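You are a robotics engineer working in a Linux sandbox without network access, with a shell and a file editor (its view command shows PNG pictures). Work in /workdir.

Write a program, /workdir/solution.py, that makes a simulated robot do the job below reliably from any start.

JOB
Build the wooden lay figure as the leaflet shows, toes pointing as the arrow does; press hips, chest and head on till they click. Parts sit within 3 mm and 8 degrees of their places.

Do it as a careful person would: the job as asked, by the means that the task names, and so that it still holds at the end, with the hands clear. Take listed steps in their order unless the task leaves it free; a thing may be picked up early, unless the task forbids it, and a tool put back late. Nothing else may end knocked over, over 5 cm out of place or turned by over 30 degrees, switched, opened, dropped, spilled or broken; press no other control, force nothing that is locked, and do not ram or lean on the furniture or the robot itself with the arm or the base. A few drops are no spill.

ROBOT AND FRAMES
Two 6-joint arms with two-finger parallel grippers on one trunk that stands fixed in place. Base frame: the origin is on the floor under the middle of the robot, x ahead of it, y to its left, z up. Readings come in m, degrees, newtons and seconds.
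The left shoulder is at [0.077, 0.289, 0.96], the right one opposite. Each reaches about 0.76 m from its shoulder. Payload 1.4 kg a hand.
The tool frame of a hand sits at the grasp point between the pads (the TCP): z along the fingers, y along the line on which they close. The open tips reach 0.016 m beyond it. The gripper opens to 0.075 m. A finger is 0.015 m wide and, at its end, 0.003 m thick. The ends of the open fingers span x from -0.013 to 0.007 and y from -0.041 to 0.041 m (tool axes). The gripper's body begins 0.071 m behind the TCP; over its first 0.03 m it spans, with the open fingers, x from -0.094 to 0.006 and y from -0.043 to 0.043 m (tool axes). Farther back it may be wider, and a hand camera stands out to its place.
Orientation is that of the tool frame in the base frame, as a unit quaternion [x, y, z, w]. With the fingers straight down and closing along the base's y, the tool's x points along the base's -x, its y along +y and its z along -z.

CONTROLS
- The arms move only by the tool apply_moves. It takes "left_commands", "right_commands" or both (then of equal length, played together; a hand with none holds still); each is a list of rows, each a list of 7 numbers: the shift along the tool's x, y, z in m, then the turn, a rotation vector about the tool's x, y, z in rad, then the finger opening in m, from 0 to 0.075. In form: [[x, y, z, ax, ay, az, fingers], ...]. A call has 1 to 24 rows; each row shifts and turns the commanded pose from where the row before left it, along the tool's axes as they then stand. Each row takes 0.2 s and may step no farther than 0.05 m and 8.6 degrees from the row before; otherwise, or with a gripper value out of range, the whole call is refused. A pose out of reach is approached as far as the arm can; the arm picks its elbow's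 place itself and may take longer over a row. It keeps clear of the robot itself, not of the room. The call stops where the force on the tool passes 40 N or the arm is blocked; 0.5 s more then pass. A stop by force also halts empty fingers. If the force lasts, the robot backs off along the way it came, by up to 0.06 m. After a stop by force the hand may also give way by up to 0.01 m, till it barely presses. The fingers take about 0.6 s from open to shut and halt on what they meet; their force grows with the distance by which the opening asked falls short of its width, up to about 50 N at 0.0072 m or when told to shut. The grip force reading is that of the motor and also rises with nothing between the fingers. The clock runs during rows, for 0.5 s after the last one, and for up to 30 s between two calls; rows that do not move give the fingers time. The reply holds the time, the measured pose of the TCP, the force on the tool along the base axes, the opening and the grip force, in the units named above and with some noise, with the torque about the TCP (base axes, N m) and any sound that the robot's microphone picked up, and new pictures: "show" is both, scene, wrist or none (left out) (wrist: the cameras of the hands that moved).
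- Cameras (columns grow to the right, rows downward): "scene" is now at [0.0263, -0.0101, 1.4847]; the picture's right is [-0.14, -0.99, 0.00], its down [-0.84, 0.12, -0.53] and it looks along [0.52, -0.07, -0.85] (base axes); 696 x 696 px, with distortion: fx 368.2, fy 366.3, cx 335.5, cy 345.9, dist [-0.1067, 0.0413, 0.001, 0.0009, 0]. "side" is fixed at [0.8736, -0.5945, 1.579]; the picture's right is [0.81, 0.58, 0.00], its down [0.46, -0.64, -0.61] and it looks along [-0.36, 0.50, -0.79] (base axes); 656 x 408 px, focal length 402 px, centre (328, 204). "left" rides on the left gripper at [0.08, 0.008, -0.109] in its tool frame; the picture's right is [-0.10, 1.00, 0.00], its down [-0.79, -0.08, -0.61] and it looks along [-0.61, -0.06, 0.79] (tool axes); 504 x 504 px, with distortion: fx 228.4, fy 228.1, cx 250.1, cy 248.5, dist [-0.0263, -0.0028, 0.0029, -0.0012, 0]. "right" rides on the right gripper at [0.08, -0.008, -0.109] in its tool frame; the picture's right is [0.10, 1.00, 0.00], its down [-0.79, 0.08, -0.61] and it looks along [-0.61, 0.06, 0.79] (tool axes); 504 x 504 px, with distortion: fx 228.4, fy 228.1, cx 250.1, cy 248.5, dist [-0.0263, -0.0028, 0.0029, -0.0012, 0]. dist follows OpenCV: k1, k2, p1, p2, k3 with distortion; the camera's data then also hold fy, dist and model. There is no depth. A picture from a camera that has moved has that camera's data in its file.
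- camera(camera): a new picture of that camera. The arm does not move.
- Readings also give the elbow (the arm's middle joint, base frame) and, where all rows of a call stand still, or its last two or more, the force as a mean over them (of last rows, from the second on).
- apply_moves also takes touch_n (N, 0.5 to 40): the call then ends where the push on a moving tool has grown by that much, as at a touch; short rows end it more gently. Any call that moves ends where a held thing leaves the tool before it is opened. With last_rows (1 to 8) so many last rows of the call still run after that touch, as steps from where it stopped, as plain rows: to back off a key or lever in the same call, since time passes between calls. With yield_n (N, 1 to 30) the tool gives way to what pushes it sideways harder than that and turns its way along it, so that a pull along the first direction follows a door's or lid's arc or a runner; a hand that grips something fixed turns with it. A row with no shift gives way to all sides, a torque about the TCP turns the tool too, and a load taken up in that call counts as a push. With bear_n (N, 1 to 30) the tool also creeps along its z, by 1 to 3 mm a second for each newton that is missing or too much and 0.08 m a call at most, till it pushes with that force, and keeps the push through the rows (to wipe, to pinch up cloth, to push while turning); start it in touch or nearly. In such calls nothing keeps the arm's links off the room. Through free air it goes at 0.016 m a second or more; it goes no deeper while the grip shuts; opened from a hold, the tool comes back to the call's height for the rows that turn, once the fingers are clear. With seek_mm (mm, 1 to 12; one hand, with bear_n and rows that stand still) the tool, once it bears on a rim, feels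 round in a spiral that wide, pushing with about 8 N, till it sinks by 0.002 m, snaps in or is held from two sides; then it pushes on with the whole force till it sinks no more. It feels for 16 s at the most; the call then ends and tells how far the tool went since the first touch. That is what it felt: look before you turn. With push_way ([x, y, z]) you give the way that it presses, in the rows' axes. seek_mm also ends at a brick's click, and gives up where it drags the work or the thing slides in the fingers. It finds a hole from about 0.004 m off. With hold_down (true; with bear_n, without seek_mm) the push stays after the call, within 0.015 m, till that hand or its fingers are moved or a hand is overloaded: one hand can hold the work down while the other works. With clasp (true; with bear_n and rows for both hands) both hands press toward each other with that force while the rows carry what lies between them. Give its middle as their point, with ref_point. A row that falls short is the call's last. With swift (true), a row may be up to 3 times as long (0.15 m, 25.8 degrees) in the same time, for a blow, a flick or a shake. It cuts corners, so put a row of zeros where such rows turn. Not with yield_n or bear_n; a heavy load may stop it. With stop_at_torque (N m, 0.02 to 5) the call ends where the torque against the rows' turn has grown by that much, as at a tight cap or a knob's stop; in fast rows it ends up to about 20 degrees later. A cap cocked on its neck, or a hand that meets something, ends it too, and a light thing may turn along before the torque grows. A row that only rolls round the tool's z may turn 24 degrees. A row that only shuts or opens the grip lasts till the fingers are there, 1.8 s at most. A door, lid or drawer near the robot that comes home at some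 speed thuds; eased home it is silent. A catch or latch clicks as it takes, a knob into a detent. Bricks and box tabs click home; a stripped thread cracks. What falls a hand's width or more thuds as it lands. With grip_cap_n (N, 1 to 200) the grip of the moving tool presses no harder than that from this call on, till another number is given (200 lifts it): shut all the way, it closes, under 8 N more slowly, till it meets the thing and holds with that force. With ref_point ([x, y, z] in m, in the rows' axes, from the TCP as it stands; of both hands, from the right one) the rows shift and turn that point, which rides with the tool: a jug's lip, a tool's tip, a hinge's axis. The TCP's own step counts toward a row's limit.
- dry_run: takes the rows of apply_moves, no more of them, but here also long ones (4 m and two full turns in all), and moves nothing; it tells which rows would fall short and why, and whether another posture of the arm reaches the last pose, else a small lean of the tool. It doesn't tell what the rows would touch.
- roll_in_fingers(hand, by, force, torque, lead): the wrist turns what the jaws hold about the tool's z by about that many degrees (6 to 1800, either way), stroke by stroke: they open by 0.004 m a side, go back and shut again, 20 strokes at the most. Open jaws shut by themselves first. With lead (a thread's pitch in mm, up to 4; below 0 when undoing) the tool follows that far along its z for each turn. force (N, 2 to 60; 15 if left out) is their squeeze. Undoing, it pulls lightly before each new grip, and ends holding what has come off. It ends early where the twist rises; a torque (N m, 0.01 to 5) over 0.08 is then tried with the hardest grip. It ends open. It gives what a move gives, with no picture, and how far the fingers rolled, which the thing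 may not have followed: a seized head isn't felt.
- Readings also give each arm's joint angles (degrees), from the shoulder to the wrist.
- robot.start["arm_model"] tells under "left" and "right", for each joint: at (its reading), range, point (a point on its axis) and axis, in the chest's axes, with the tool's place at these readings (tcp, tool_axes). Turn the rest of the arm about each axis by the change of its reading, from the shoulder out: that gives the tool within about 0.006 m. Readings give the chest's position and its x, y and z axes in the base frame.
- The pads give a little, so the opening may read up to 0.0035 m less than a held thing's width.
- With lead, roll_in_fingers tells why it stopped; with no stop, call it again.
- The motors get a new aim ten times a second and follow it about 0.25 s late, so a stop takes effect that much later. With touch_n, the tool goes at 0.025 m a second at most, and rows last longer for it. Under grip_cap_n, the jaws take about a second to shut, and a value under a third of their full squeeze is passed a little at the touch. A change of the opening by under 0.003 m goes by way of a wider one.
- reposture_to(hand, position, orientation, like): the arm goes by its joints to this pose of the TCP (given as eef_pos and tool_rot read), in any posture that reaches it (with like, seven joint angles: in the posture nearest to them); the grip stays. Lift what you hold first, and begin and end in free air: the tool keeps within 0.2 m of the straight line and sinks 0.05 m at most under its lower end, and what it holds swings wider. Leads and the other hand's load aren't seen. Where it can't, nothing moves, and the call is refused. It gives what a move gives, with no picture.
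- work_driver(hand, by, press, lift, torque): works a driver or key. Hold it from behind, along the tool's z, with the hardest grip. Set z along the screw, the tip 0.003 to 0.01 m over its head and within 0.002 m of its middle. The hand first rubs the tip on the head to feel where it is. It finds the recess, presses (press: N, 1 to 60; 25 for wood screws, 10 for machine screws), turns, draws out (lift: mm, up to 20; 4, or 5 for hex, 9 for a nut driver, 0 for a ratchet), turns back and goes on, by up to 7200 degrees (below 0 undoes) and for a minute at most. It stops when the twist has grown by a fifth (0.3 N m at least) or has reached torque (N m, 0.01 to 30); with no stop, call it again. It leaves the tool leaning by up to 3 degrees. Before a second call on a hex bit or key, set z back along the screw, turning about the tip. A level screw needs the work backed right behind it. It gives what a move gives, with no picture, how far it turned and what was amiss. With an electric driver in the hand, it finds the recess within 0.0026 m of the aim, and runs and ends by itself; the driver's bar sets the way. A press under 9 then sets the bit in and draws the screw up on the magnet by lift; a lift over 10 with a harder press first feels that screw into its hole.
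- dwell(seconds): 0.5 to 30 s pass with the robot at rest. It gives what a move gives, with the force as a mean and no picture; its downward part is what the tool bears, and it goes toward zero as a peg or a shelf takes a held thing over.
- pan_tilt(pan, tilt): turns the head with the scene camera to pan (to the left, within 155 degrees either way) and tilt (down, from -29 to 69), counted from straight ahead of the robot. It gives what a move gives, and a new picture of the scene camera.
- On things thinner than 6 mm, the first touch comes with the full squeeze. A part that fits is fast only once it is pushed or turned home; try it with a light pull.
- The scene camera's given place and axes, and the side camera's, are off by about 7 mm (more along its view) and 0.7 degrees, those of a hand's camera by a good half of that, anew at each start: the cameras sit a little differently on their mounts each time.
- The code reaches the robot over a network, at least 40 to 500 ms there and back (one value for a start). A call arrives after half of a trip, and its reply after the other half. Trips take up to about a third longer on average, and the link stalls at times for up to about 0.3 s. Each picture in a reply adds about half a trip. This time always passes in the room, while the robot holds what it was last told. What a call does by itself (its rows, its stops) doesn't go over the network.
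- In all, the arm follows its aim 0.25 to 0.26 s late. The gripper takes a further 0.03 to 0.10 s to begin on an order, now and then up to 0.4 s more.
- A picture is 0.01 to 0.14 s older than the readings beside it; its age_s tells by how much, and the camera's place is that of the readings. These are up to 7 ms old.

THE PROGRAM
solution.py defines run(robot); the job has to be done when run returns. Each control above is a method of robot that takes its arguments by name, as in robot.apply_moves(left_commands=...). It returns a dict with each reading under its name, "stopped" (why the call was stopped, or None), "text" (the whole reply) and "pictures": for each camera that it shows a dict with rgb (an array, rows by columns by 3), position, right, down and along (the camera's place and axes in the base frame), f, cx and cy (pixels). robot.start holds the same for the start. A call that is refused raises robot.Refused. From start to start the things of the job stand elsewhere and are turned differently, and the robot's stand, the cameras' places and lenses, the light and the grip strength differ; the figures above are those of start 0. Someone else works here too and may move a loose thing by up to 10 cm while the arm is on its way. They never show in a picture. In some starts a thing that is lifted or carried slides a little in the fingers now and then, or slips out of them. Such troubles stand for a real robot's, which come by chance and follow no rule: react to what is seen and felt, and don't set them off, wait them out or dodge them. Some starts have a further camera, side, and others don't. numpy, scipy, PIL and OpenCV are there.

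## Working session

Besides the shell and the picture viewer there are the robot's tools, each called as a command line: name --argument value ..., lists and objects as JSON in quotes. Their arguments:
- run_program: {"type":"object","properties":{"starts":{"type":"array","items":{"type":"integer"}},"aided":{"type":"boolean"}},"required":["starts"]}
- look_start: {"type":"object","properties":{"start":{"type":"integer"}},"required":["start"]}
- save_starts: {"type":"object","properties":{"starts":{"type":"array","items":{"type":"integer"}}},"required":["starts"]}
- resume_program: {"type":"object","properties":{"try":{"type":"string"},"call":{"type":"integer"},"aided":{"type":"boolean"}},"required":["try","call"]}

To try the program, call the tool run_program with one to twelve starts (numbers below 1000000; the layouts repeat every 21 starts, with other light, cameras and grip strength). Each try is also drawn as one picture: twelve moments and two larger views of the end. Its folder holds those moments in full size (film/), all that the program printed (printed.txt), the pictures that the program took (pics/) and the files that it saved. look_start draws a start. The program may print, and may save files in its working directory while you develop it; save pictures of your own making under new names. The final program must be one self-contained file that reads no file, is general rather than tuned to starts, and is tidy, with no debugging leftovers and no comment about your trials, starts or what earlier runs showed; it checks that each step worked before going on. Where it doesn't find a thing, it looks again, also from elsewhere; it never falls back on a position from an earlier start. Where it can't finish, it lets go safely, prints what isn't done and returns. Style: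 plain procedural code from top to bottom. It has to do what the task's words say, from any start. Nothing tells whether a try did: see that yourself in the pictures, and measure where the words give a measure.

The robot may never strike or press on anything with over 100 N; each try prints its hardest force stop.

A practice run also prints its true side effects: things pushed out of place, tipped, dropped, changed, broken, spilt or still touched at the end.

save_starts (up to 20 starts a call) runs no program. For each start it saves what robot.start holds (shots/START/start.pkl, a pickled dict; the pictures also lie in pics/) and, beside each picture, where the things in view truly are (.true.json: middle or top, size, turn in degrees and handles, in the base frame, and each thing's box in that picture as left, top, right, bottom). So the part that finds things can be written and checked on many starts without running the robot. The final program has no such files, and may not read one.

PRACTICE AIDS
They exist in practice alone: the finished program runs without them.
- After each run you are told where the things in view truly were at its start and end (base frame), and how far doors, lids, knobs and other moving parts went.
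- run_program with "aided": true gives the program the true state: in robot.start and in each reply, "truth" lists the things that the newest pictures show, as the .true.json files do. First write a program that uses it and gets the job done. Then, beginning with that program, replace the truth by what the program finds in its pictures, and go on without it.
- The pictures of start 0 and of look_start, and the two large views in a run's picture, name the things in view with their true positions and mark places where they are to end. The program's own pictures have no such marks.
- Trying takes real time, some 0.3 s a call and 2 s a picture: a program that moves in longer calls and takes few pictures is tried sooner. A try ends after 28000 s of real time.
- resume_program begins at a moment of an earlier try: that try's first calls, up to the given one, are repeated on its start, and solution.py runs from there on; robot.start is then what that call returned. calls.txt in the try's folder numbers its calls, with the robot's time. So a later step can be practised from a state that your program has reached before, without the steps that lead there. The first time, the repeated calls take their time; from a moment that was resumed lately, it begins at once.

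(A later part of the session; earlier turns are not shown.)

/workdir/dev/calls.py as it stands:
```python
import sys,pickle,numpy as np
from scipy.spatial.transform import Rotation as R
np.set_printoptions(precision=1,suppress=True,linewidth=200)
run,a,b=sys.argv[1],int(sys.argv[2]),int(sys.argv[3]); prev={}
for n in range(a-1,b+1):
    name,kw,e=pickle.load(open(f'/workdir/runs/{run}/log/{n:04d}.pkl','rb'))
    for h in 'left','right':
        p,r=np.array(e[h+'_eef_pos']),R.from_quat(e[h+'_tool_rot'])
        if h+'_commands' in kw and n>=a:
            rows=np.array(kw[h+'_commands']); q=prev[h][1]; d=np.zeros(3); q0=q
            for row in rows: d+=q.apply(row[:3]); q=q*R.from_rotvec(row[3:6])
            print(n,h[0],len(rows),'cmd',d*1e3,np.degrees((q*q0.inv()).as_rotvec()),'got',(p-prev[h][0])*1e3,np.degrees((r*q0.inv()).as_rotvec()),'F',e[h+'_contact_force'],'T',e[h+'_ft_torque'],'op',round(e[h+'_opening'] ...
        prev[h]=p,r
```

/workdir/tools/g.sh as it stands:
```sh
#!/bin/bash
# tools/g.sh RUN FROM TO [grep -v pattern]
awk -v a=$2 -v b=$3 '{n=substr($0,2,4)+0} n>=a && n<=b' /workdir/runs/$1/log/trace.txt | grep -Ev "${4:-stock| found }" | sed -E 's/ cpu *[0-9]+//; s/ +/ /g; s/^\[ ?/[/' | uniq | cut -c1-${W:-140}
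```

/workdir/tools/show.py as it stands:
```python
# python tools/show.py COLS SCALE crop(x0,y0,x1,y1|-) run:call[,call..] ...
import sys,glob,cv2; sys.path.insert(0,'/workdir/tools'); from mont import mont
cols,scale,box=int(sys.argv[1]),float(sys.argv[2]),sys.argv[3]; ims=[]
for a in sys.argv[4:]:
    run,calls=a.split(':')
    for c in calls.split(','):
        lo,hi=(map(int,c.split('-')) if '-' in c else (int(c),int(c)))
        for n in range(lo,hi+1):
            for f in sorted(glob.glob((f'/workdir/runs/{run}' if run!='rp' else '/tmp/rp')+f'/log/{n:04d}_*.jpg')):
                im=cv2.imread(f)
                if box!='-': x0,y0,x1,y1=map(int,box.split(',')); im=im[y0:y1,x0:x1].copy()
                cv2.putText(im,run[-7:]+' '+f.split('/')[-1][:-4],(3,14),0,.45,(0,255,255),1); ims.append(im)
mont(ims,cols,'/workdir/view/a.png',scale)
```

View /workdir/view/a.png

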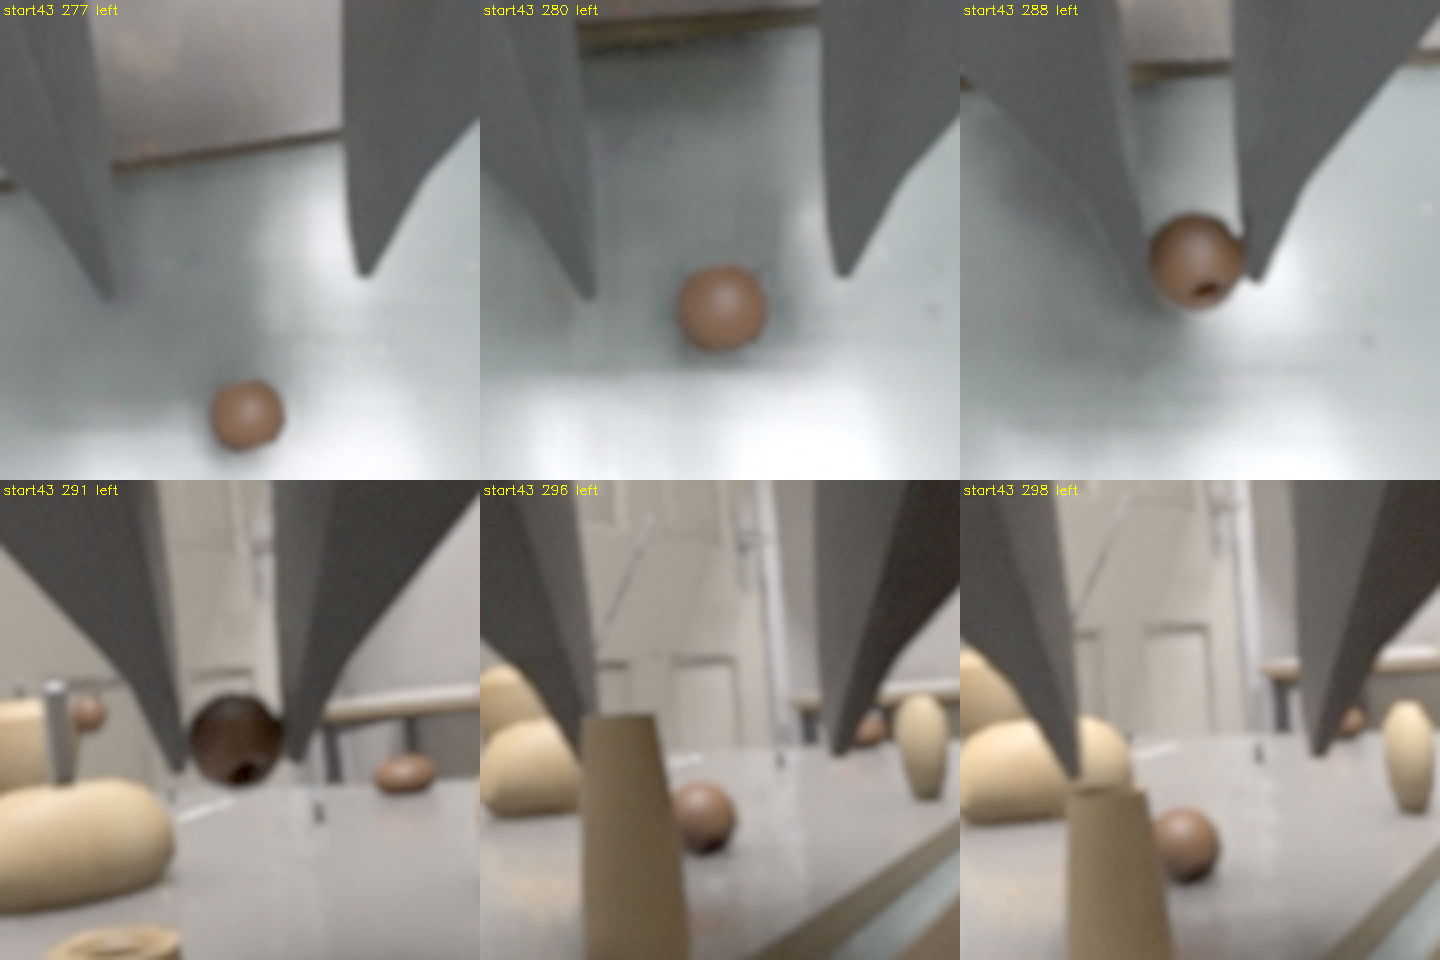

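```bash
cd /workdir && W=170 tools/g.sh 034_start58 790 878 XXX; grep -n "force on the tool" runs/034_start44/log/trace.txt | head -3
```

```text
[790 1965s] push 1.5 [ 0.16 -0.01 7.41]
[791 1967s] push 3 [ 0.15 -0.19 6.5 ]
[792 1969s] push 4.5 [ 0.3 -0.46 5.01]
[796 1976s] fit l+r head 80/0.99 stand 58/1.00 hips 244/0.98 chest 196/0.97 head 80/0.99
[796 1976s] seated head [5.26 0. ]
[796 1976s] press head seat [0.417, 0.015, 0.986]
[796 1976s] press with left [ 0. 60. 30. 3.67]
[800 1988s] fit l stand 22/1.00 hips 118/0.99 chest 95/0.99 head 35/1.00
[802 1993s] fit l stand 20/1.00 hips 123/1.00 chest 99/1.00 head 37/1.00
[804 1998s] press 0 [ 1.39 -1.36 1.56] [0. 0. 0.] [-1.2, 0.7, -1.6]
[805 2000s] press 1 [ 1.67 -1.86 1.19] [-0.83 0.81 0. ] [-1.5, 0.4, 0.8]
[806 2003s] press 2 [ 0.9 -1.65 1.28] [-1.83 1.93 0. ] [1.1, -1.7, 4.4]
[807 2005s] press 3 [0.28 0.98 0.49] [-2.38 2.92 0. ] [-1.5, 0.1, 4.9]
[808 2007s] press 4 [-1.52 1.47 0.16] [-2.54 2.33 0. ] [0.1, 0.0, 4.4]
[809 2009s] press 5 [-1.48 1.1 -0.23] [-1.63 1.45 0. ] [-1.0, 1.0, 5.0]
[810 2011s] press 6 [-0.06 0.33 -0.71] [-0.74 0.79 0. ] [-0.2, 1.5, 6.1]
[811 2014s] press 7 [-0.72 -0.36 -1.48] [-0.71 0.59 0. ] [-2.4, 1.1, 6.0]
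[812 2016s] press 8 [ 0.19 -0.02 -2.05] [-0.28 0.81 0. ] [-2.7, 2.5, 7.1]
[813 2016s] ['heard: snap'] None
[813 2018s] press 9 [-0.64 0.4 -5.87] [-0.39 0.82 0. ] [-0.9, 1.1, 8.0]
[817 2026s] fit l stand 24/1.00 hips 106/1.00 chest 85/1.00 head 28/1.00
[817 2026s] pick upper arm@[0.627, -0.184, 0.739] lean0 right cost 0.6 tilt 49
[820 2040s] fit r upper arm 48/1.00
[823 2047s] fit r upper arm 62/0.92
[824 2050s] miss [-0.64 -0.86 0.51]
[828 2057s] fit r upper arm 52/1.00 open 13.7
[828 2057s] thread upper arm@[0.626, -0.183, 0.761] lean2 upper arm seat [0.416, -0.021, 0.983]
[831 2065s] fit l+r upper arm 73/1.00 stand 5/1.00 hips 195/0.96 chest 170/0.96 head 85/0.94 open 13.7
[835 2073s] fit l+r upper arm 73/0.99 stand 5/1.00 hips 213/0.95 chest 188/0.94 head 83/0.89 open 13.9
[836 2076s] aim [ 0.46 -0.06 3.98] [-0. 0. 0.]
[837 2078s] lower [87.65 0.73 1.22 88.78] [-4.3, -0.9, -2.7]
[838 2080s] lower [83.33 -1.39 -0.11 86. ] [0.0, -1.4, 0.6]
[839 2082s] lower [79. -0.69 -0.48 81.64] [0.6, -0.5, 0.3]
[840 2083s] fit l+r upper arm 73/1.00 stand 5/1.00 hips 231/0.96 chest 206/0.95 head 90/0.93 open 13.9
[840 2083s] mouth [-0.22 -0.21 -5.86]
[840 2083s] seat upper arm@[0.415, -0.06, 1.056] lean28 upper arm seat [0.416, -0.022, 0.984] 
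[841 2086s] lower [75.07 -0.69 -0.14 77.91] [1.2, -0.7, 0.8]
[842 2089s] lower [68. -0.05 -0.2 71.57] [0.0, -0.1, 1.5]
[843 2090s] SETBACK the upper arm jams on its rod
[843 2090s] CAUGHT the upper arm jams on its rod
[843 2090s] recover
[847 2101s] take_stock 
[848 2102s] stock waist 0.0 0.0
[848 2102s] stock shin 0.0 0.0
[848 2102s] stock knee 0.0 0.0
[848 2102s] stock shin 0.0 0.0
[848 2102s] stock knee 0.0 0.0
[850 2105s] inspect upper arm seat [0.416, -0.022, 0.984]
[853 2114s] fit l+r upper arm 57/0.91 stand 0/0.00
[853 2114s] seated upper arm [-1.04 0. ]
[853 2114s] make_room upper arm@[0.773, -0.098, 0.739] lean0
[853 2114s] pick upper arm@[0.773, -0.098, 0.739] lean0 right cost 7.7 tilt 66 REST
[857 2130s] fit r upper arm 60/1.00
[860 2136s] fit r upper arm 64/1.00
[861 2138s] miss [-0.92 -2.57 -0.17]
[862 2140s] miss [ 1.86 0.29 -0.25]
[864 2144s] SETBACK the fingers did not shut on the upper arm
[864 2144s] CAUGHT the fingers did not shut on the upper arm
[864 2144s] recover
[867 2154s] take_stock 
[868 2155s] stock waist 0.0 0.0
[868 2155s] stock shin 0.0 0.0
[868 2155s] stock knee 0.0 0.0
[868 2155s] stock shin 0.0 0.0
[868 2155s] stock knee 0.0 0.0
[868 2155s] stock upper arm 6.0 0.0
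[868 2155s] found upper arm [79.85 -9.35 74.53] [0.08 0.16 0.62] True
[872 2165s] found upper arm [80.11 -9.46 74.69] [-0.02 0.21 0.62] True
[874 2167s] make_room upper arm@[0.801, -0.095, 0.747] lean91
[874 2167s] SETBACK no grip takes the upper arm to its place
[874 2167s] CAUGHT no grip takes the upper arm to its place
[874 2167s] recover
[875 2173s] take_stock 
[876 2174s] stock waist 0.0 0.0
[876 2174s] stock shin 0.0 0.0
[876 2174s] stock knee 0.0 0.0
[876 2174s] stock shin 0.0 0.0
[876 2174s] stock knee 0.0 0.0
[878 2176s] make_room upper arm@[0.797, -0.095, 0.746] lean93
[878 2176s] SETBACK no grip takes the upper arm to its place
[878 2176s] CAUGHT no grip takes the upper arm to its place
[878 2176s] recover
[878 2176s] take_stock 
149:[ 227    701s cpu 280]         [] stopped in row 10 (right hand): the force on the tool passed its limit at 40 N (the readings are from after the stop); the commanded pose is now the measured one
150:[ 227    704s cpu 280]     SETBACK stopped in row 10 (right hand): the force on the tool passed its limit at 40 N (the readings are from after the stop); the commanded pose is now the measured one
151:[ 227    704s cpu 280]   SETBACK stopped in row 10 (right hand): the force on the tool passed its limit at 40 N (the readings are from after the stop); the commanded pose is now the measured one
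```

```bash
cd /workdir && python tools/show.py 3 1.3 200,280,590,620 034_start58:857,860 && cp view/a.png view/b.png; python dev/calls.py 034_start58 857 867; W=170 tools/g.sh 034_start44 205 240; python dev/calls.py 034_start44 222 229
```

```text
857 r 1 cmd [0. 0. 0.] [0. 0. 0.] got [0.  0.  0.1] [0. 0. 0.] F [0.7, -1.0, 0.2] T [0.01, 0.04, -0.03] op 28.6 
858 r 6 cmd [ 6.3 -1.2  0.2] [-0.  -0.3 -0.4] got [ 7.1 -1.2  0.6] [-0.1 -0.4 -0.5] F [-3.3, 0.4, 1.0] T [0.0, -0.02, 0.0] op 28.6 
859 r 8 cmd [  9.3   4.4 -11.1] [-0.2  0.4  0.1] got [  9.5   3.  -11.7] [-0.2  0.5  0.1] F [-5.1, -1.6, 0.6] T [0.0, -0.08, 0.01] op 28.6 
860 r 1 cmd [0. 0. 0.] [0. 0. 0.] got [0.  0.4 0.2] [-0.1 -0.  -0.1] F [-1.7, -1.1, 1.3] T [-0.01, -0.01, 0.01] op 28.6 
861 r 10 cmd [ 9.5  7.2 -4.1] [ 0.1 -0.1  0.1] got [10.9  5.4 -4. ] [ 0.1 -0.2  0.2] F [0.0, 0.2, 0.5] T [0.01, -0.02, 0.03] op 28.6 
862 r 5 cmd [-0.9  1.2  0.4] [ 0.1  0.2 -0. ] got [-1.9  0.  -3.5] [-0.1  0.3  0.1] F [0.0, -0.7, -0.8] T [0.02, 0.01, -0.03] op 28.6 
863 r 1 cmd [0. 0. 0.] [0. 0. 0.] got [0.2 0.2 0.3] [ 0.   0.1 -0.1] F [0.6, -0.7, 0.2] T [-0.01, 0.0, 0.01] op 15.6 
864 r 1 cmd [0. 0. 0.] [0. 0. 0.] got [0.  0.2 0. ] [0.  0.2 0. ] F [0.3, 0.0, 0.6] T [0.0, -0.01, 0.02] op 0.0 
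865 r 1 cmd [0. 0. 0.] [0. 0. 0.] got [0.  0.  0.2] [0. 0. 0.] F [-1.3, 0.4, 0.1] T [0.0, -0.02, 0.0] op 14.8 
866 r 11 cmd [-30.2 -17.3  16.9] [ 0.1  0.3 -0.1] got [-32.4 -13.9   9.2] [-0.1  1.  -0.1] F [3.1, 1.0, -1.9] T [0.0, 0.01, -0.05] op 14.8 
867 r 23 cmd [-470.6 -305.4  321. ] [ 28.6  21.3 -83.2] got [-471.8 -306.3  322.1] [ 29.2  20.2 -82.6] F [-1.8, 0.1, -2.3] T [-0.03, -0.06, 0.07] op 74.9 
[205 628s] fit l foot 61/1.00
[206 632s] miss [ 0.97 -1.01 -1.18]
[207 633s] miss [ 0.78 -0.91 -1.02]
[208 635s] miss [-0.36 0.3 -0.67]
[212 643s] fit l foot 60/1.00 open 41.3
[212 643s] put_down foot@[0.47, 0.245, 0.767] lean98 
[214 645s] fit l foot 61/1.00 open 41.3
[219 656s] fit l foot 53/1.00
[219 656s] pick foot@[0.472, 0.247, 0.747] lean97 right cost 14.0 tilt 45 REST
[223 694s] fit r foot 42/0.98
[226 701s] fit r foot 45/0.87
[227 701s] [] stopped in row 10 (right hand): the force on the tool passed its limit at 40 N (the readings are from after the stop); the commanded pose is now the measure
[227 704s] SETBACK stopped in row 10 (right hand): the force on the tool passed its limit at 40 N (the readings are from after the stop); the commanded pose is now the me
[227 704s] CAUGHT stopped in row 10 (right hand): the force on the tool passed its limit at 40 N (the readings are from after the stop); the commanded pose is now the mea
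[227 704s] recover
[234 718s] pick foot@[0.472, 0.248, 0.747] lean97 left cost 12.4 tilt 75 REST
[237 746s] fit l foot 49/0.94
[240 753s] fit l foot 60/0.92
222 r 2 cmd [-46.5  60.7 -45.2] [ 0.6 -1.3  9.6] got [-48.8  58.2 -47.4] [ 0.4 -0.8  9.6] F [-2.8, -3.4, 1.6] T [-0.07, 0.05, 0.02] op 62.0 
223 r 1 cmd [0. 0. 0.] [0. 0. 0.] got [-0.8  1.1  0.5] [ 0.1 -0.1  0.3] F [-1.9, -1.0, 0.4] T [-0.01, 0.0, -0.04] op 62.0 
224 r 12 cmd [  0.8  27.8 -20.2] [ 1.5  2.2 -0.4] got [  4.8  30.3 -17.9] [ 2.   1.5 -0.2] F [-3.2, -2.9, 1.3] T [0.01, -0.03, -0.03] op 62.0 
225 r 8 cmd [ 1.8  6.9 -9.6] [-0.7  0.8 -0.3] got [ 2.6  7.  -7.1] [-0.2  0.5  0.1] F [-2.6, -2.8, 0.6] T [0.02, -0.03, 0.02] op 62.0 
226 r 1 cmd [0. 0. 0.] [0. 0. 0.] got [0.  0.  0.1] [-0.  -0.  -0.1] F [-3.0, -2.4, 0.1] T [0.01, -0.06, 0.01] op 62.0 
227 r 11 cmd [ -2.7  12.8 -16.1] [-1.6  0.1 -0.5] got [-4.  13.8  0.5] [0.9 0.4 0.4] F [-1.7, -1.8, -1.5] T [-0.01, 0.0, 0.03] op 62.0 
228 r 11 cmd [ -4.  -33.7  21.2] [-0.6  0.2 -0.2] got [  0.8 -26.5  39.7] [ 1.3 -1.8 -0.5] F [7.2, 7.4, -1.8] T [-0.03, 0.0, 0.02] op 62.0 
229 r 24 cmd [-130.1 -655.8  273.8] [   5.6   16.  -106.3] got [-130.  -655.4  276.6] [   5.5   15.4 -105.5] F [1.1, -0.4, 2.4] T [0.0, 0.02, 0.0] op 75.0 
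```

View /workdir/view/b.png

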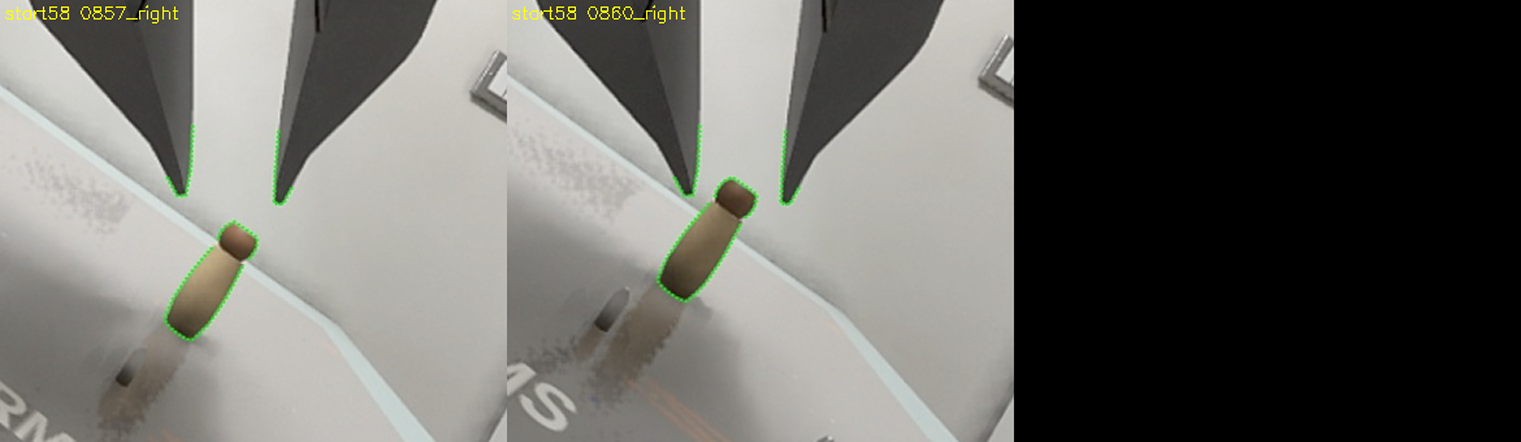

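```bash
cd /workdir && cat src/70_plan.py src/65_motion.py
```

```text
# ---------------------------------------------------------------------------------------------------- planning grips

PADS = np.array([(0, 0, 7), (1, 0, 10), (2, 0, 12.5), (4, 0, 16.5)]) * MM
TILTS = np.r_[np.arange(-180, 180, 15), 8, 22, 38, 49, 52, 55, 57.5, 62] * DEG
FINE_TILTS, ROLLS = np.r_[-180:180:4, 50:70:4, 51:60:2] * DEG, np.array([-45, -30, -18, -9, 0, 9, 18, 30, 45]) * DEG
SPARE, APPROACH, HOVER, ENGAGED, WELL_ENGAGED = .02, .055, .025, .012, .02
SLIDING = ('foot', 'upper arm', 'forearm', 'hand')
SNUG = np.array([0, 0, 0, 2 * MM])
GOOD_COST, REGRIP_COST, MAKESHIFT_COST, LYING_COST, ASKEW_COST, CROSSING_COST = 8, 2, 10, 20, 8, 20
STAND_PLACE, STAND_RADIUS = np.array([.42, 0, MAT_TOP]), .062


def leaflet_steps():
    """The seats in the leaflet's order, each fixed to its base. length is how far the rod or pin stands out beyond it.
    Feet and arm parts slide down by themselves: led all the way, they would jam or lever the trunk off."""
    rigid = new_thing('seat').at

    def step(kind, base, seat, length, press=False):
        return Record(kind=kind, parent=next(t for t in world.things if t.kind == base), T=seat, at=rigid, length=length,
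                      press=press, slides=kind in SLIDING, thing=None, presses=0, good=False, mends=0, failures=[])
    legs = [step(kind, 'stand', rod @ shift(0, 0, z), LEG_ROD_LENGTH - z)
            for kind, z in (('foot', 0), ('shin', .013), ('knee', .0622), ('thigh', .0762)) for rod in LEG_RODS]
    trunk = [step('hips', 'stand', shift(0, 0, .150), .013, True), step('waist', 'hips', shift(0, 0, .030), .026),
             step('chest', 'hips', shift(0, 0, .0437), .0123, True), step('head', 'chest', shift(0, 0, .0533), .011, True)]
    arms = [step(kind, 'chest', rod @ shift(0, 0, z), ARM_ROD_LENGTH - z)
            for kind, z in (('upper arm', .009), ('forearm', .051), ('hand', .086)) for rod in ARM_RODS]
    return legs + trunk + arms


def alike(shape):
    """The turns that leave a shape as it is."""
    turns = turn(Z, np.linspace(0, 2 * np.pi, shape.ways or 24, endpoint=False))
    return np.r_[turns, turns @ shift(0, 0, shape.height) @ turn(X, np.pi)] if shape.flips else turns


def grips_of(thing, tight=False):
    """For each place to grip a thing: tool poses in its frame, by symmetry and by tilt, and their costs.
    tight: the grips for a thing that lies awkwardly, which leave less room, may be rolled, or go from end to end."""
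    grips, shape = [], thing.shape
    places = [(*place, 0) for place in (*shape.grips, *shape.makeshifts)]
    if tight and shape.height < WIDEST - SPARE:
        places.append((shape.middle / MM, (0,), shape.height / MM, 90))
    tilts, rolls, spare, approach = (FINE_TILTS, ROLLS, .014, .03) if tight else (TILTS, [0], SPARE, APPROACH)
    for i, (point, azimuths, width, upturn) in enumerate(places):
        azimuths = azimuths or (range(0, 360 // shape.ways, 15) if shape.ways else [0])
        azimuth, roll, tilt, pad = grid(np.array(azimuths) * DEG, rolls, tilts, range(3 + tight)).T
        holds = alike(shape)[:, None] @ shift(np.array(point) * MM) @ turn(Z, azimuth) @ turn(X, roll + upturn * DEG) \
            @ aimed(0, tilt) @ shift(-PADS[pad.astype(int)])
        grips.append(Record(index=i, width=width * MM, opening=width * MM + spare, approach=approach, holds=holds,
                            cost=.5 * pad ** 2 + 5 * abs(roll) + .1 * abs(point[Y]), makeshift=i >= len(shape.grips)))
    return grips


def worst_costs(hand, stations, opening, spheres):
    """The highest cost, by strain and tightness, met at a series of stations, each an array of tool poses.
    It is infinite where one is out of reach or touches something."""
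    postures = np.zeros((len(stations),) + stations[0].shape[:-2] + (6,))
    strains, tightness = np.zeros((2,) + postures.shape[1:-1])
    for q, tools in zip(postures, stations):
        ok = np.isfinite(strains)
        q[ok] = solve(hand, tools[ok])
        strains[ok] = np.maximum(strains[ok], strain(hand, q[ok]))
    for q in postures:
        ok = np.isfinite(strains + tightness)
        if ok.any():
            gap = clearance(hand, q[ok], opening, spheres)
            tightness[ok] = np.maximum(tightness[ok], np.where(gap > LEAST_GAP, 2 * np.exp((LEAST_GAP - gap) / .005), np.inf))
    return strains + tightness


def pick_costs(hand, thing, T, tools, grip, ignore=()):
    """The costs of taking up, or of putting down, a thing that rests at T with these tool poses."""
    spheres = np.vstack([room_spheres([thing, *ignore]), moved(T, thing.shape.spheres) - [0, 0, 0, LEAST_GAP]])
    tools = T @ tools
    stations = [tools, back(tools, grip.approach), back(tools, grip.approach / 2), shift(UP * .03) @ tools]
    return worst_costs(hand, stations, grip.opening, spheres)


def crossing(hand, step):
    """A cost for working on a rod that leans away from the arm."""
    return CROSSING_COST * (pose(step)[Y, Z] * SIDE[hand] < -.2)


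def thread_costs(hand, thing, step, tools, width):
    """The costs of threading a thing held with these tool poses, and how far above its seat it has to be let go.
    The arm should be able to make up for a thing that sits askew."""
    seat, spheres, opening = pose(step), room_spheres([thing]) - SNUG, width + SPARE / 2
    engaged = 0 if step.press else max(step.length - (WELL_ENGAGED if step.slides else ENGAGED), 0)
    heights = np.linspace(step.length + HOVER, engaged, 4)
    cost = worst_costs(hand, [seat @ shift(0, 0, z) @ tools for z in heights], opening, spheres)
    drop, going = np.full(cost.shape, engaged, float), np.isfinite(cost)
    for z in np.array([100, 80, 60, 45, 35, 25, 15, 8, 2]) * MM:
        if z < engaged and not step.slides:
            going[going] = worst_costs(hand, [seat @ shift(0, 0, z) @ tools[going]], opening, spheres) < cost[going] + 2
            drop[going] = z
    ok = np.isfinite(cost)
    freed = seat @ shift(drop[ok, None] * UP) @ tools[ok]
    cost[ok] = np.maximum(cost[ok], worst_costs(hand, [freed @ shift(0, 0, -z) for z in (.02, .04)], opening, spheres))
    lean = np.arccos(np.clip(-(seat @ tools)[..., Z, Z], -1, 1))
    cost += shunned(step, hand, tools) + step.press * (lean / (25 * DEG)) ** 2
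    askew = seat @ shift(heights[[0, -1], None] * UP)[:, None] @ tools[ok]
    askew = np.array([askew @ shift(PADS[0]) @ turn(Y, angle * DEG) @ shift(-PADS[0]) for angle in (-4, 4)])
    cost[ok] += ASKEW_COST * np.isinf(strain(hand, solve(hand, askew))).any((0, 1))
    return cost + crossing(hand, step) + drop / .02 * (not step.slides), drop


def room_round(spots, spheres):
    return (norm(spots[:, None, :2] - spheres[:, :2]) - spheres[:, 3]).min(1)


def rest_poses(shape):
    """The orientations in which a thing may be let go: as it can rest, or leaning no more than it rights itself from."""
    lean = .6 * np.arctan2(shape.points[shape.points[:, Z] < MM, X].max(initial=0), shape.middle[Z])
    yaws = turn(Z, np.arange(12) * 30 * DEG)
    leaning = [laid_down(shape, yaws @ turn(Y, s * lean)) for s in ((1, -1) if shape.ways == 1 else (1,)) if lean > 15 * DEG]
    return np.concatenate([resting_poses(shape, 8)] + leaning)


def settled(shape, T):
    """The pose in which a thing that is let go at T comes to rest."""
    if upright(T) or T[Z, Z] < .8:
        return T
    edge = min(apply(T, shape.points), key=lambda point: point[Z])
    righting = np.r_[0, 0, 0, unit(np.cross(T[:3, Z], UP)) * np.arccos(T[Z, Z])]
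    T = nudged(shift(edge), righting) @ shift(-edge) @ T
    return shift(UP * (MAT_TOP - T[Z, 3])) @ T


def rest_cost(rest):
    return 4 * np.sqrt(max(1 - rest[Z, Z], 0))


def free_rests(thing, count, orientations=None):
    """Poses for a thing on the mat with room round them, spread over where the hands work best."""
    if orientations is None:
        orientations = resting_poses(thing.shape, 1) if upright(pose(thing)) else rest_poses(thing.shape)
    spots = grid(np.arange(.32, .62, .02), np.arange(-.4, .41, .02), [MAT_TOP])
    radius = norm(thing.shape.points - thing.shape.middle).max() + .008
    spheres = np.vstack([room_spheres([thing]), chain(STAND_PLACE, STAND_PLACE + [.05, 0, 0], STAND_RADIUS + .015, .02),
                         moved(pose(world.mat), chain((.09, 0, 0), (.09, .4, 0), .04, .02))])
    room = room_round(spots, spheres) - radius
    wishes = np.array([(.38, -.2), (.38, .2), (.44, -.3), (.44, .3), (.54, -.14), (.54, .14)])[:count]
    wishes += world.random.normal(size=wishes.shape) * .01
    cost = np.where(on_mat(spots, -min(radius, .04) - .025) & (room > .008), .3 * np.exp(-room / .025), np.inf)
    rests = [shift(spots[(cost + norm(spots[:, :2] - wish)).argmin()]) @ T for wish in wishes if np.isfinite(cost.min())
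             for T in orientations]
    return [rest for rest in rests if sphere_gap(moved(rest, thing.shape.spheres), spheres) > .01]


def new_move(cost, hand, grip, hold, rest=None):
    return Record(cost=cost, hand=hand, width=grip.width, opening=grip.opening, approach=grip.approach, hold=hold, rest=rest)


def cheapest(moves):
    return min(moves, key=lambda move: move.cost, default=Record(cost=np.inf))


def take_costs(hand, thing, grip):
    return pick_costs(hand, thing, pose(thing), grip.holds, grip) + shunned(thing, hand, grip.holds)


def best_move(ways, takes, puts, rest=None):
    """The cheapest of the hands and grips, given the costs of taking and of putting for each of them."""
    moves = []
    for (hand, grip), take, put in zip(ways, takes, puts):
        cost = take.min(0) + put + grip.cost
        k = cost.argmin()
        moves.append(new_move(cost[k], hand, grip, grip.holds[take[:, k].argmin(), k], rest))
    return cheapest(moves)


def plan_move(thing, put_costs):
    """How to take a thing to its goal, if need be by way of rests from which it can be gripped better.
    A thing that lies is first stood up if it can be, as only then its axis is known well."""
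    ways = [(hand, grip) for grip in grips_of(thing) for hand in HANDS]
    takes, puts = [take_costs(hand, thing, grip) for hand, grip in ways], [put_costs(hand, grip) for hand, grip in ways]
    onward = [put + LYING_COST for put in puts]
    moves = [best_move(ways, takes, puts if upright(pose(thing)) else onward)]
    if moves[0].cost > GOOD_COST and any(np.isfinite(take).any() for take in takes):
        for rest in sorted(free_rests(thing, 4), key=rest_cost):
            after = settled(thing.shape, rest)
            if not upright(after) and cheapest(moves).cost < LYING_COST:
                break
            drops = [pick_costs(hand, thing, rest, grip.holds, grip) for hand, grip in ways]
            there = drops if after is rest else [pick_costs(hand, thing, after, grip.holds, grip) for hand, grip in ways]
            further = best_move(ways, there, puts if upright(after) else onward).cost + REGRIP_COST + rest_cost(rest)
            lays = [drop.min(0) + further for drop in drops]
            moves.append(best_move(ways, takes, lays, rest))
            if upright(after):
                onward = [np.minimum(a, b) for a, b in zip(onward, lays)]
    return cheapest(moves)


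def plan_shift(thing, rests, tight=False):
    """How to take a thing to any of the rests."""
    moves = []
    for hand, grip in [(hand, grip) for grip in grips_of(thing, tight) for hand in HANDS]:
        take = take_costs(hand, thing, grip) + grip.cost
        usable = [k for k in np.argsort(take.min(0))[:150] if np.isfinite(take[:, k].min())]
        take, holds = take[:, usable], grip.holds[:, usable]
        for rest in rests if usable else ():
            cost = take.min(0) + pick_costs(hand, thing, rest, holds, grip).min(0) + rest_cost(rest)
            k = cost.argmin()
            moves.append(new_move(cost[k], hand, grip, holds[take[:, k].argmin(), k], rest))
    return cheapest(moves)


def shunned(thing, hand, tools):
    """A cost for tool poses like those that have failed on this thing or seat."""
    cost = np.zeros(tools.shape[:-2])
    for failed_hand, failed in thing.failures:
        cost += 5 * (failed_hand == hand) * np.exp(-norm((pose(thing) @ tools - failed)[..., :3, Z]) / .4)
    return cost


def plan_step(steps):
    """The best next move for the open steps of one kind; with two alike, the other is kept in mind."""
    things = [t for t in world.things if t.kind == steps[0].kind and t.state == 'loose']
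    known = {}

    def put_costs(j, hand, grip):
        if (j, hand, grip.index) not in known:
            known[j, hand, grip.index] = thread_costs(hand, things[0], steps[j], grip.holds, grip.width)[0].min(0)
        return known[j, hand, grip.index] + MAKESHIFT_COST * grip.makeshift
    moves = [[plan_move(t, partial(put_costs, j)) for j in range(len(steps))] for t in things]
    costs = np.minimum([[move.cost for move in row] for row in moves], 100)
    pairs = costs[::-1, ::-1] if costs.shape == (2, 2) else 0
    i, j = np.unravel_index((1.01 * costs + pairs).argmin(), costs.shape)
    return things[i], steps[j], moves[i][j]


# ---------------------------------------------------------------------------------------------------- moving

USUAL_SAG = np.array([0, .2, .1, 0, 0, 0]) * DEG
MOST_LAG, STRETCH = 9.7 * DEG, np.array([0, 0, 3, 0, 0, 0]) * DEG


def read_pose(reply, hand):
    T = shift(reply[hand + '_eef_pos'])
    T[:3, :3] = Rotation.from_quat(reply[hand + '_tool_rot']).as_matrix()
    return T


def note(reply):
    """Takes a reply's readings into the estimate."""
    for hand in HANDS:
        q = joints_for(hand, read_pose(reply, hand))
        travelled = q - world.joints.get(hand, q)
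        age_play(hand, travelled)
        world.sag[hand] = USUAL_SAG + (world.sag[hand] - USUAL_SAG) * np.exp(-norm(travelled) / (40 * DEG))
        world.joints[hand], world.opening[hand] = q, reply[hand + '_opening']
    world.sounds += re.findall('snap|click|pop', str(reply.get('heard')))
    world.reply = reply
    return reply


def take_command(hand):
    """Makes the pose at which the tool stands its commanded pose."""
    reply = world.reply
    world.aim[hand], world.sent[hand], world.sag[hand] = world.joints[hand], read_pose(reply, hand), USUAL_SAG
    try:
        note(world.robot.reposture_to(hand=hand, position=reply[hand + '_eef_pos'], orientation=reply[hand + '_tool_rot'],
                                      like=reply[hand + '_joint angles']))
    except world.robot.Refused:
        pass


def command(hand, q, push=None):
    """What to ask of the soft joints for the true posture q, with the tool pushing with the given force."""
    F = frames(hand, q)
    twists = joint_twists(F)
    push = world.push[hand] if push is None else push
    give = (push @ twists[:3] + np.cross(F[-1, :3, 3], push) @ twists[3:]) / STIFFNESS
    give /= max(1, abs(give).max() / MOST_LAG)
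    return q - world.x[six(OFFSETS[hand])] - world.x[six(PLAYS[hand])] - world.sag[hand] + give


def rows_to(hand, tools):
    """Rows that lead the commanded pose through these poses; the robot counts in steps of 0.1 mm."""
    rows = []
    for tool in tools:
        step = np.round(difference(inverse(world.sent[hand]) @ tool, np.eye(4)), 4)
        world.sent[hand] = world.sent[hand] @ nudged(np.eye(4), step)
        rows.append([*step.tolist(), world.grip[hand]])
    return rows


def mount(thing, step, height=0.):
    anchor(thing, 'mounted', step, pose(step) @ shift(UP * height), spread([.3, .3, 1], [.7, .7, 4 * (thing.shape.ways > 0)]))
    step.thing, step.good, thing.step = thing, False, None


def note_fall(thing):
    """A thing has left the fingers: it is taken to be on its rod or on the table below, till a look tells."""
    world.push[thing.parent], thing.doubted = np.zeros(3), True
    if thing.step:
        mount(thing, thing.step)
    else:
        set_loose(thing, shift(UP * (MAT_TOP - pose(thing)[Z, 3])) @ pose(thing), 5, 5)


def send(rows, **options):
    """Plays rows for one or both hands. After a stop, their commands start anew from where they stand."""
    try:
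        reply = note(world.robot.apply_moves(**{hand + '_commands': rows[hand] for hand in rows}, **options))
    except world.robot.Refused as refusal:
        for hand in rows:
            take_command(hand)
        raise Setback(refusal)
    trouble = reply['stopped']
    for hand in HANDS:
        thing = held(hand)
        if reply['stopped'] and hand in rows:
            world.aim[hand], world.sent[hand] = world.joints[hand], read_pose(reply, hand)
        if thing and not world.grip[hand] and (world.opening[hand] < max(thing.move.width - .008, .001) or 'left the tool' in str(trouble)):
            note_fall(thing)
            trouble = f'the {thing.kind} slipped out of the fingers'
    if trouble:
        raise Setback(trouble)
    return reply


def play(hand, commands, opening=None, **options):
    """Leads the arm's command through these joint angles, as far as it can go; each takes as many rows as it needs."""
    world.grip[hand] = world.grip[hand] if opening is None else float(np.clip(opening, 0, WIDEST))
    path = [world.aim[hand]]
    for q in np.clip(commands, LOWEST + .3 * DEG - STRETCH, HIGHEST - .3 * DEG):
        tools = frames(hand, np.linspace(path[-1], q, 9))[:, -1]
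        steps = np.array([difference(a, b) for a, b in zip(tools[1:], tools)])
        count = int(8 * max(norm(steps[:, :3]).max() / .045, norm(steps[:, 3:]).max() / (8 * DEG))) + 1
        path += list(np.linspace(path[-1], q, count + 1)[1:])
    for i in range(1, len(path), 24):
        some = np.array(path[i:i + 24])
        world.aim[hand] = some[-1]
        if 'out of reach' in send({hand: rows_to(hand, frames(hand, some)[:, -1])}, **options)['text']:
            return take_command(hand)


def set_fingers(hand, opening, **options):
    play(hand, [world.aim[hand]], opening, **options)


def travel(hand, goal, opening=None):
    """Takes the arm to a posture by a free way."""
    if held(hand) or opening and clearance(hand, true_joints(hand)[None], opening, room_spheres())[0] < 2 * LEAST_GAP:
        opening = None
    way = route(hand, goal, opening or world.opening[hand])
    play(hand, [world.aim[hand]] + [command(hand, q) for q in np.repeat(way, 2, axis=0)[:-1]], opening)
    if norm(difference(pose(hand), true_frames(hand, goal)[-1]) / spread(25, 10)) > 1:
        take_command(hand)
        raise Setback(f'the {hand} arm did not arrive')


def glide(hand, tool, learn=0., push=None, pace=1.):
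    """Moves the tool straight to a pose, so smoothly that the joints trail their commands evenly.
    The share learn of what they trail by is asked for on top from then on. Returns how far off the tool ends."""
    goal = solve(hand, tool)
    start, end = frames(hand, np.array([world.aim[hand], command(hand, goal, push)]))[:, -1]
    change = difference(end, start)
    t = np.linspace(0, 1, int(2 * np.sqrt(max(norm(change[:3]), .1 * norm(change[3:])) / MM) / pace) + 4)[1:]
    play(hand, joints_for(hand, np.array([nudged(start, change * s) for s in t * t * (3 - 2 * t)])))
    world.sag[hand] = np.clip(world.sag[hand] + learn * (true_joints(hand) - goal), -3 * DEG, 3 * DEG)
    return (inverse(tool) @ pose(hand))[:3, 3]


def relax(hand):
    """Takes away most of what the tool pushes with; the rest keeps it from pulling."""
    play(hand, np.linspace(world.aim[hand], command(hand, true_joints(hand)), 6)[1:-1])


def back(tool, distance):
    """A tool pose drawn back along its fingers."""
    return tool @ shift(0, 0, -distance)


def go_home(*hands):
    """Takes the arms out of the way; the other arm goes first if it bars the way."""
    for hand in hands:
        if sweep_length(true_joints(hand), HOME[hand]) > .04:
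            try:
                travel(hand, HOME[hand], WIDEST)
            except NoWay:
                for mover in OTHER[hand], hand:
                    travel(mover, HOME[mover], WIDEST)


def look(*cameras):
    """New views from the scene camera or from the given hands, with the arms at rest."""
    rows = {h: [[0.] * 6 + [world.grip[h]]] for h in HANDS if h in cameras or 'scene' in cameras}
    reply = send(rows, show='scene' if 'scene' in cameras else 'wrist')
    return [classify(new_view(camera, reply['pictures'][camera])) for camera in cameras]


def behind(eye, points, spheres):
    """Whether any of the spheres stands between the eye and one of the points."""
    rays, offsets = unit(points - eye), spheres[:, :3] - eye
    along = np.clip(rays @ offsets.T, 0, norm(points - eye)[:, None] - .01)
    return (norm(offsets - along[..., None] * rays[:, None]) < spheres[:, 3]).any()


def viewpoint(hand, probes, preference, spheres, screens=(), hiders=NOTHING):
    """The posture that shows the probes to the hand's camera; preference(directions, distances) is a further cost."""
    target, screens = probes.mean(0), [(pose(world.mat), LEAFLET), *screens]
    swing, tilt, below, distance = grid(np.arange(-90, 91, 15) * DEG, np.arange(-15, 76, 10) * DEG,
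                                        np.array([8, 20, 30]) * DEG, [.14, .18, .22, .28, .35, .45]).T
    tools = aimed(heading(target - SHOULDER[hand]) + swing, tilt)
    directions = (tools @ turn(Y, -below))[:, :3, Z]
    eyes = target - directions * distance[:, None]
    q = solve(hand, shift(eyes) @ tools @ shift(-LENS[hand]))
    cost = strain(hand, q) + preference(directions, distance) + (30 * DEG - below)
    order = np.argsort(cost)[:np.isfinite(cost).sum()]
    for some in np.array_split(order, len(order) // 60 + 1):
        for i in some[clearance(hand, q[some], WIDEST, spheres) > TRAVEL_GAP] if len(some) else ():
            if not screened(eyes[i], probes, screens, .004).any() and not behind(eyes[i], probes, hiders):
                return q[i]
    raise NoWay(f'the {hand} hand has no place to look from')
```

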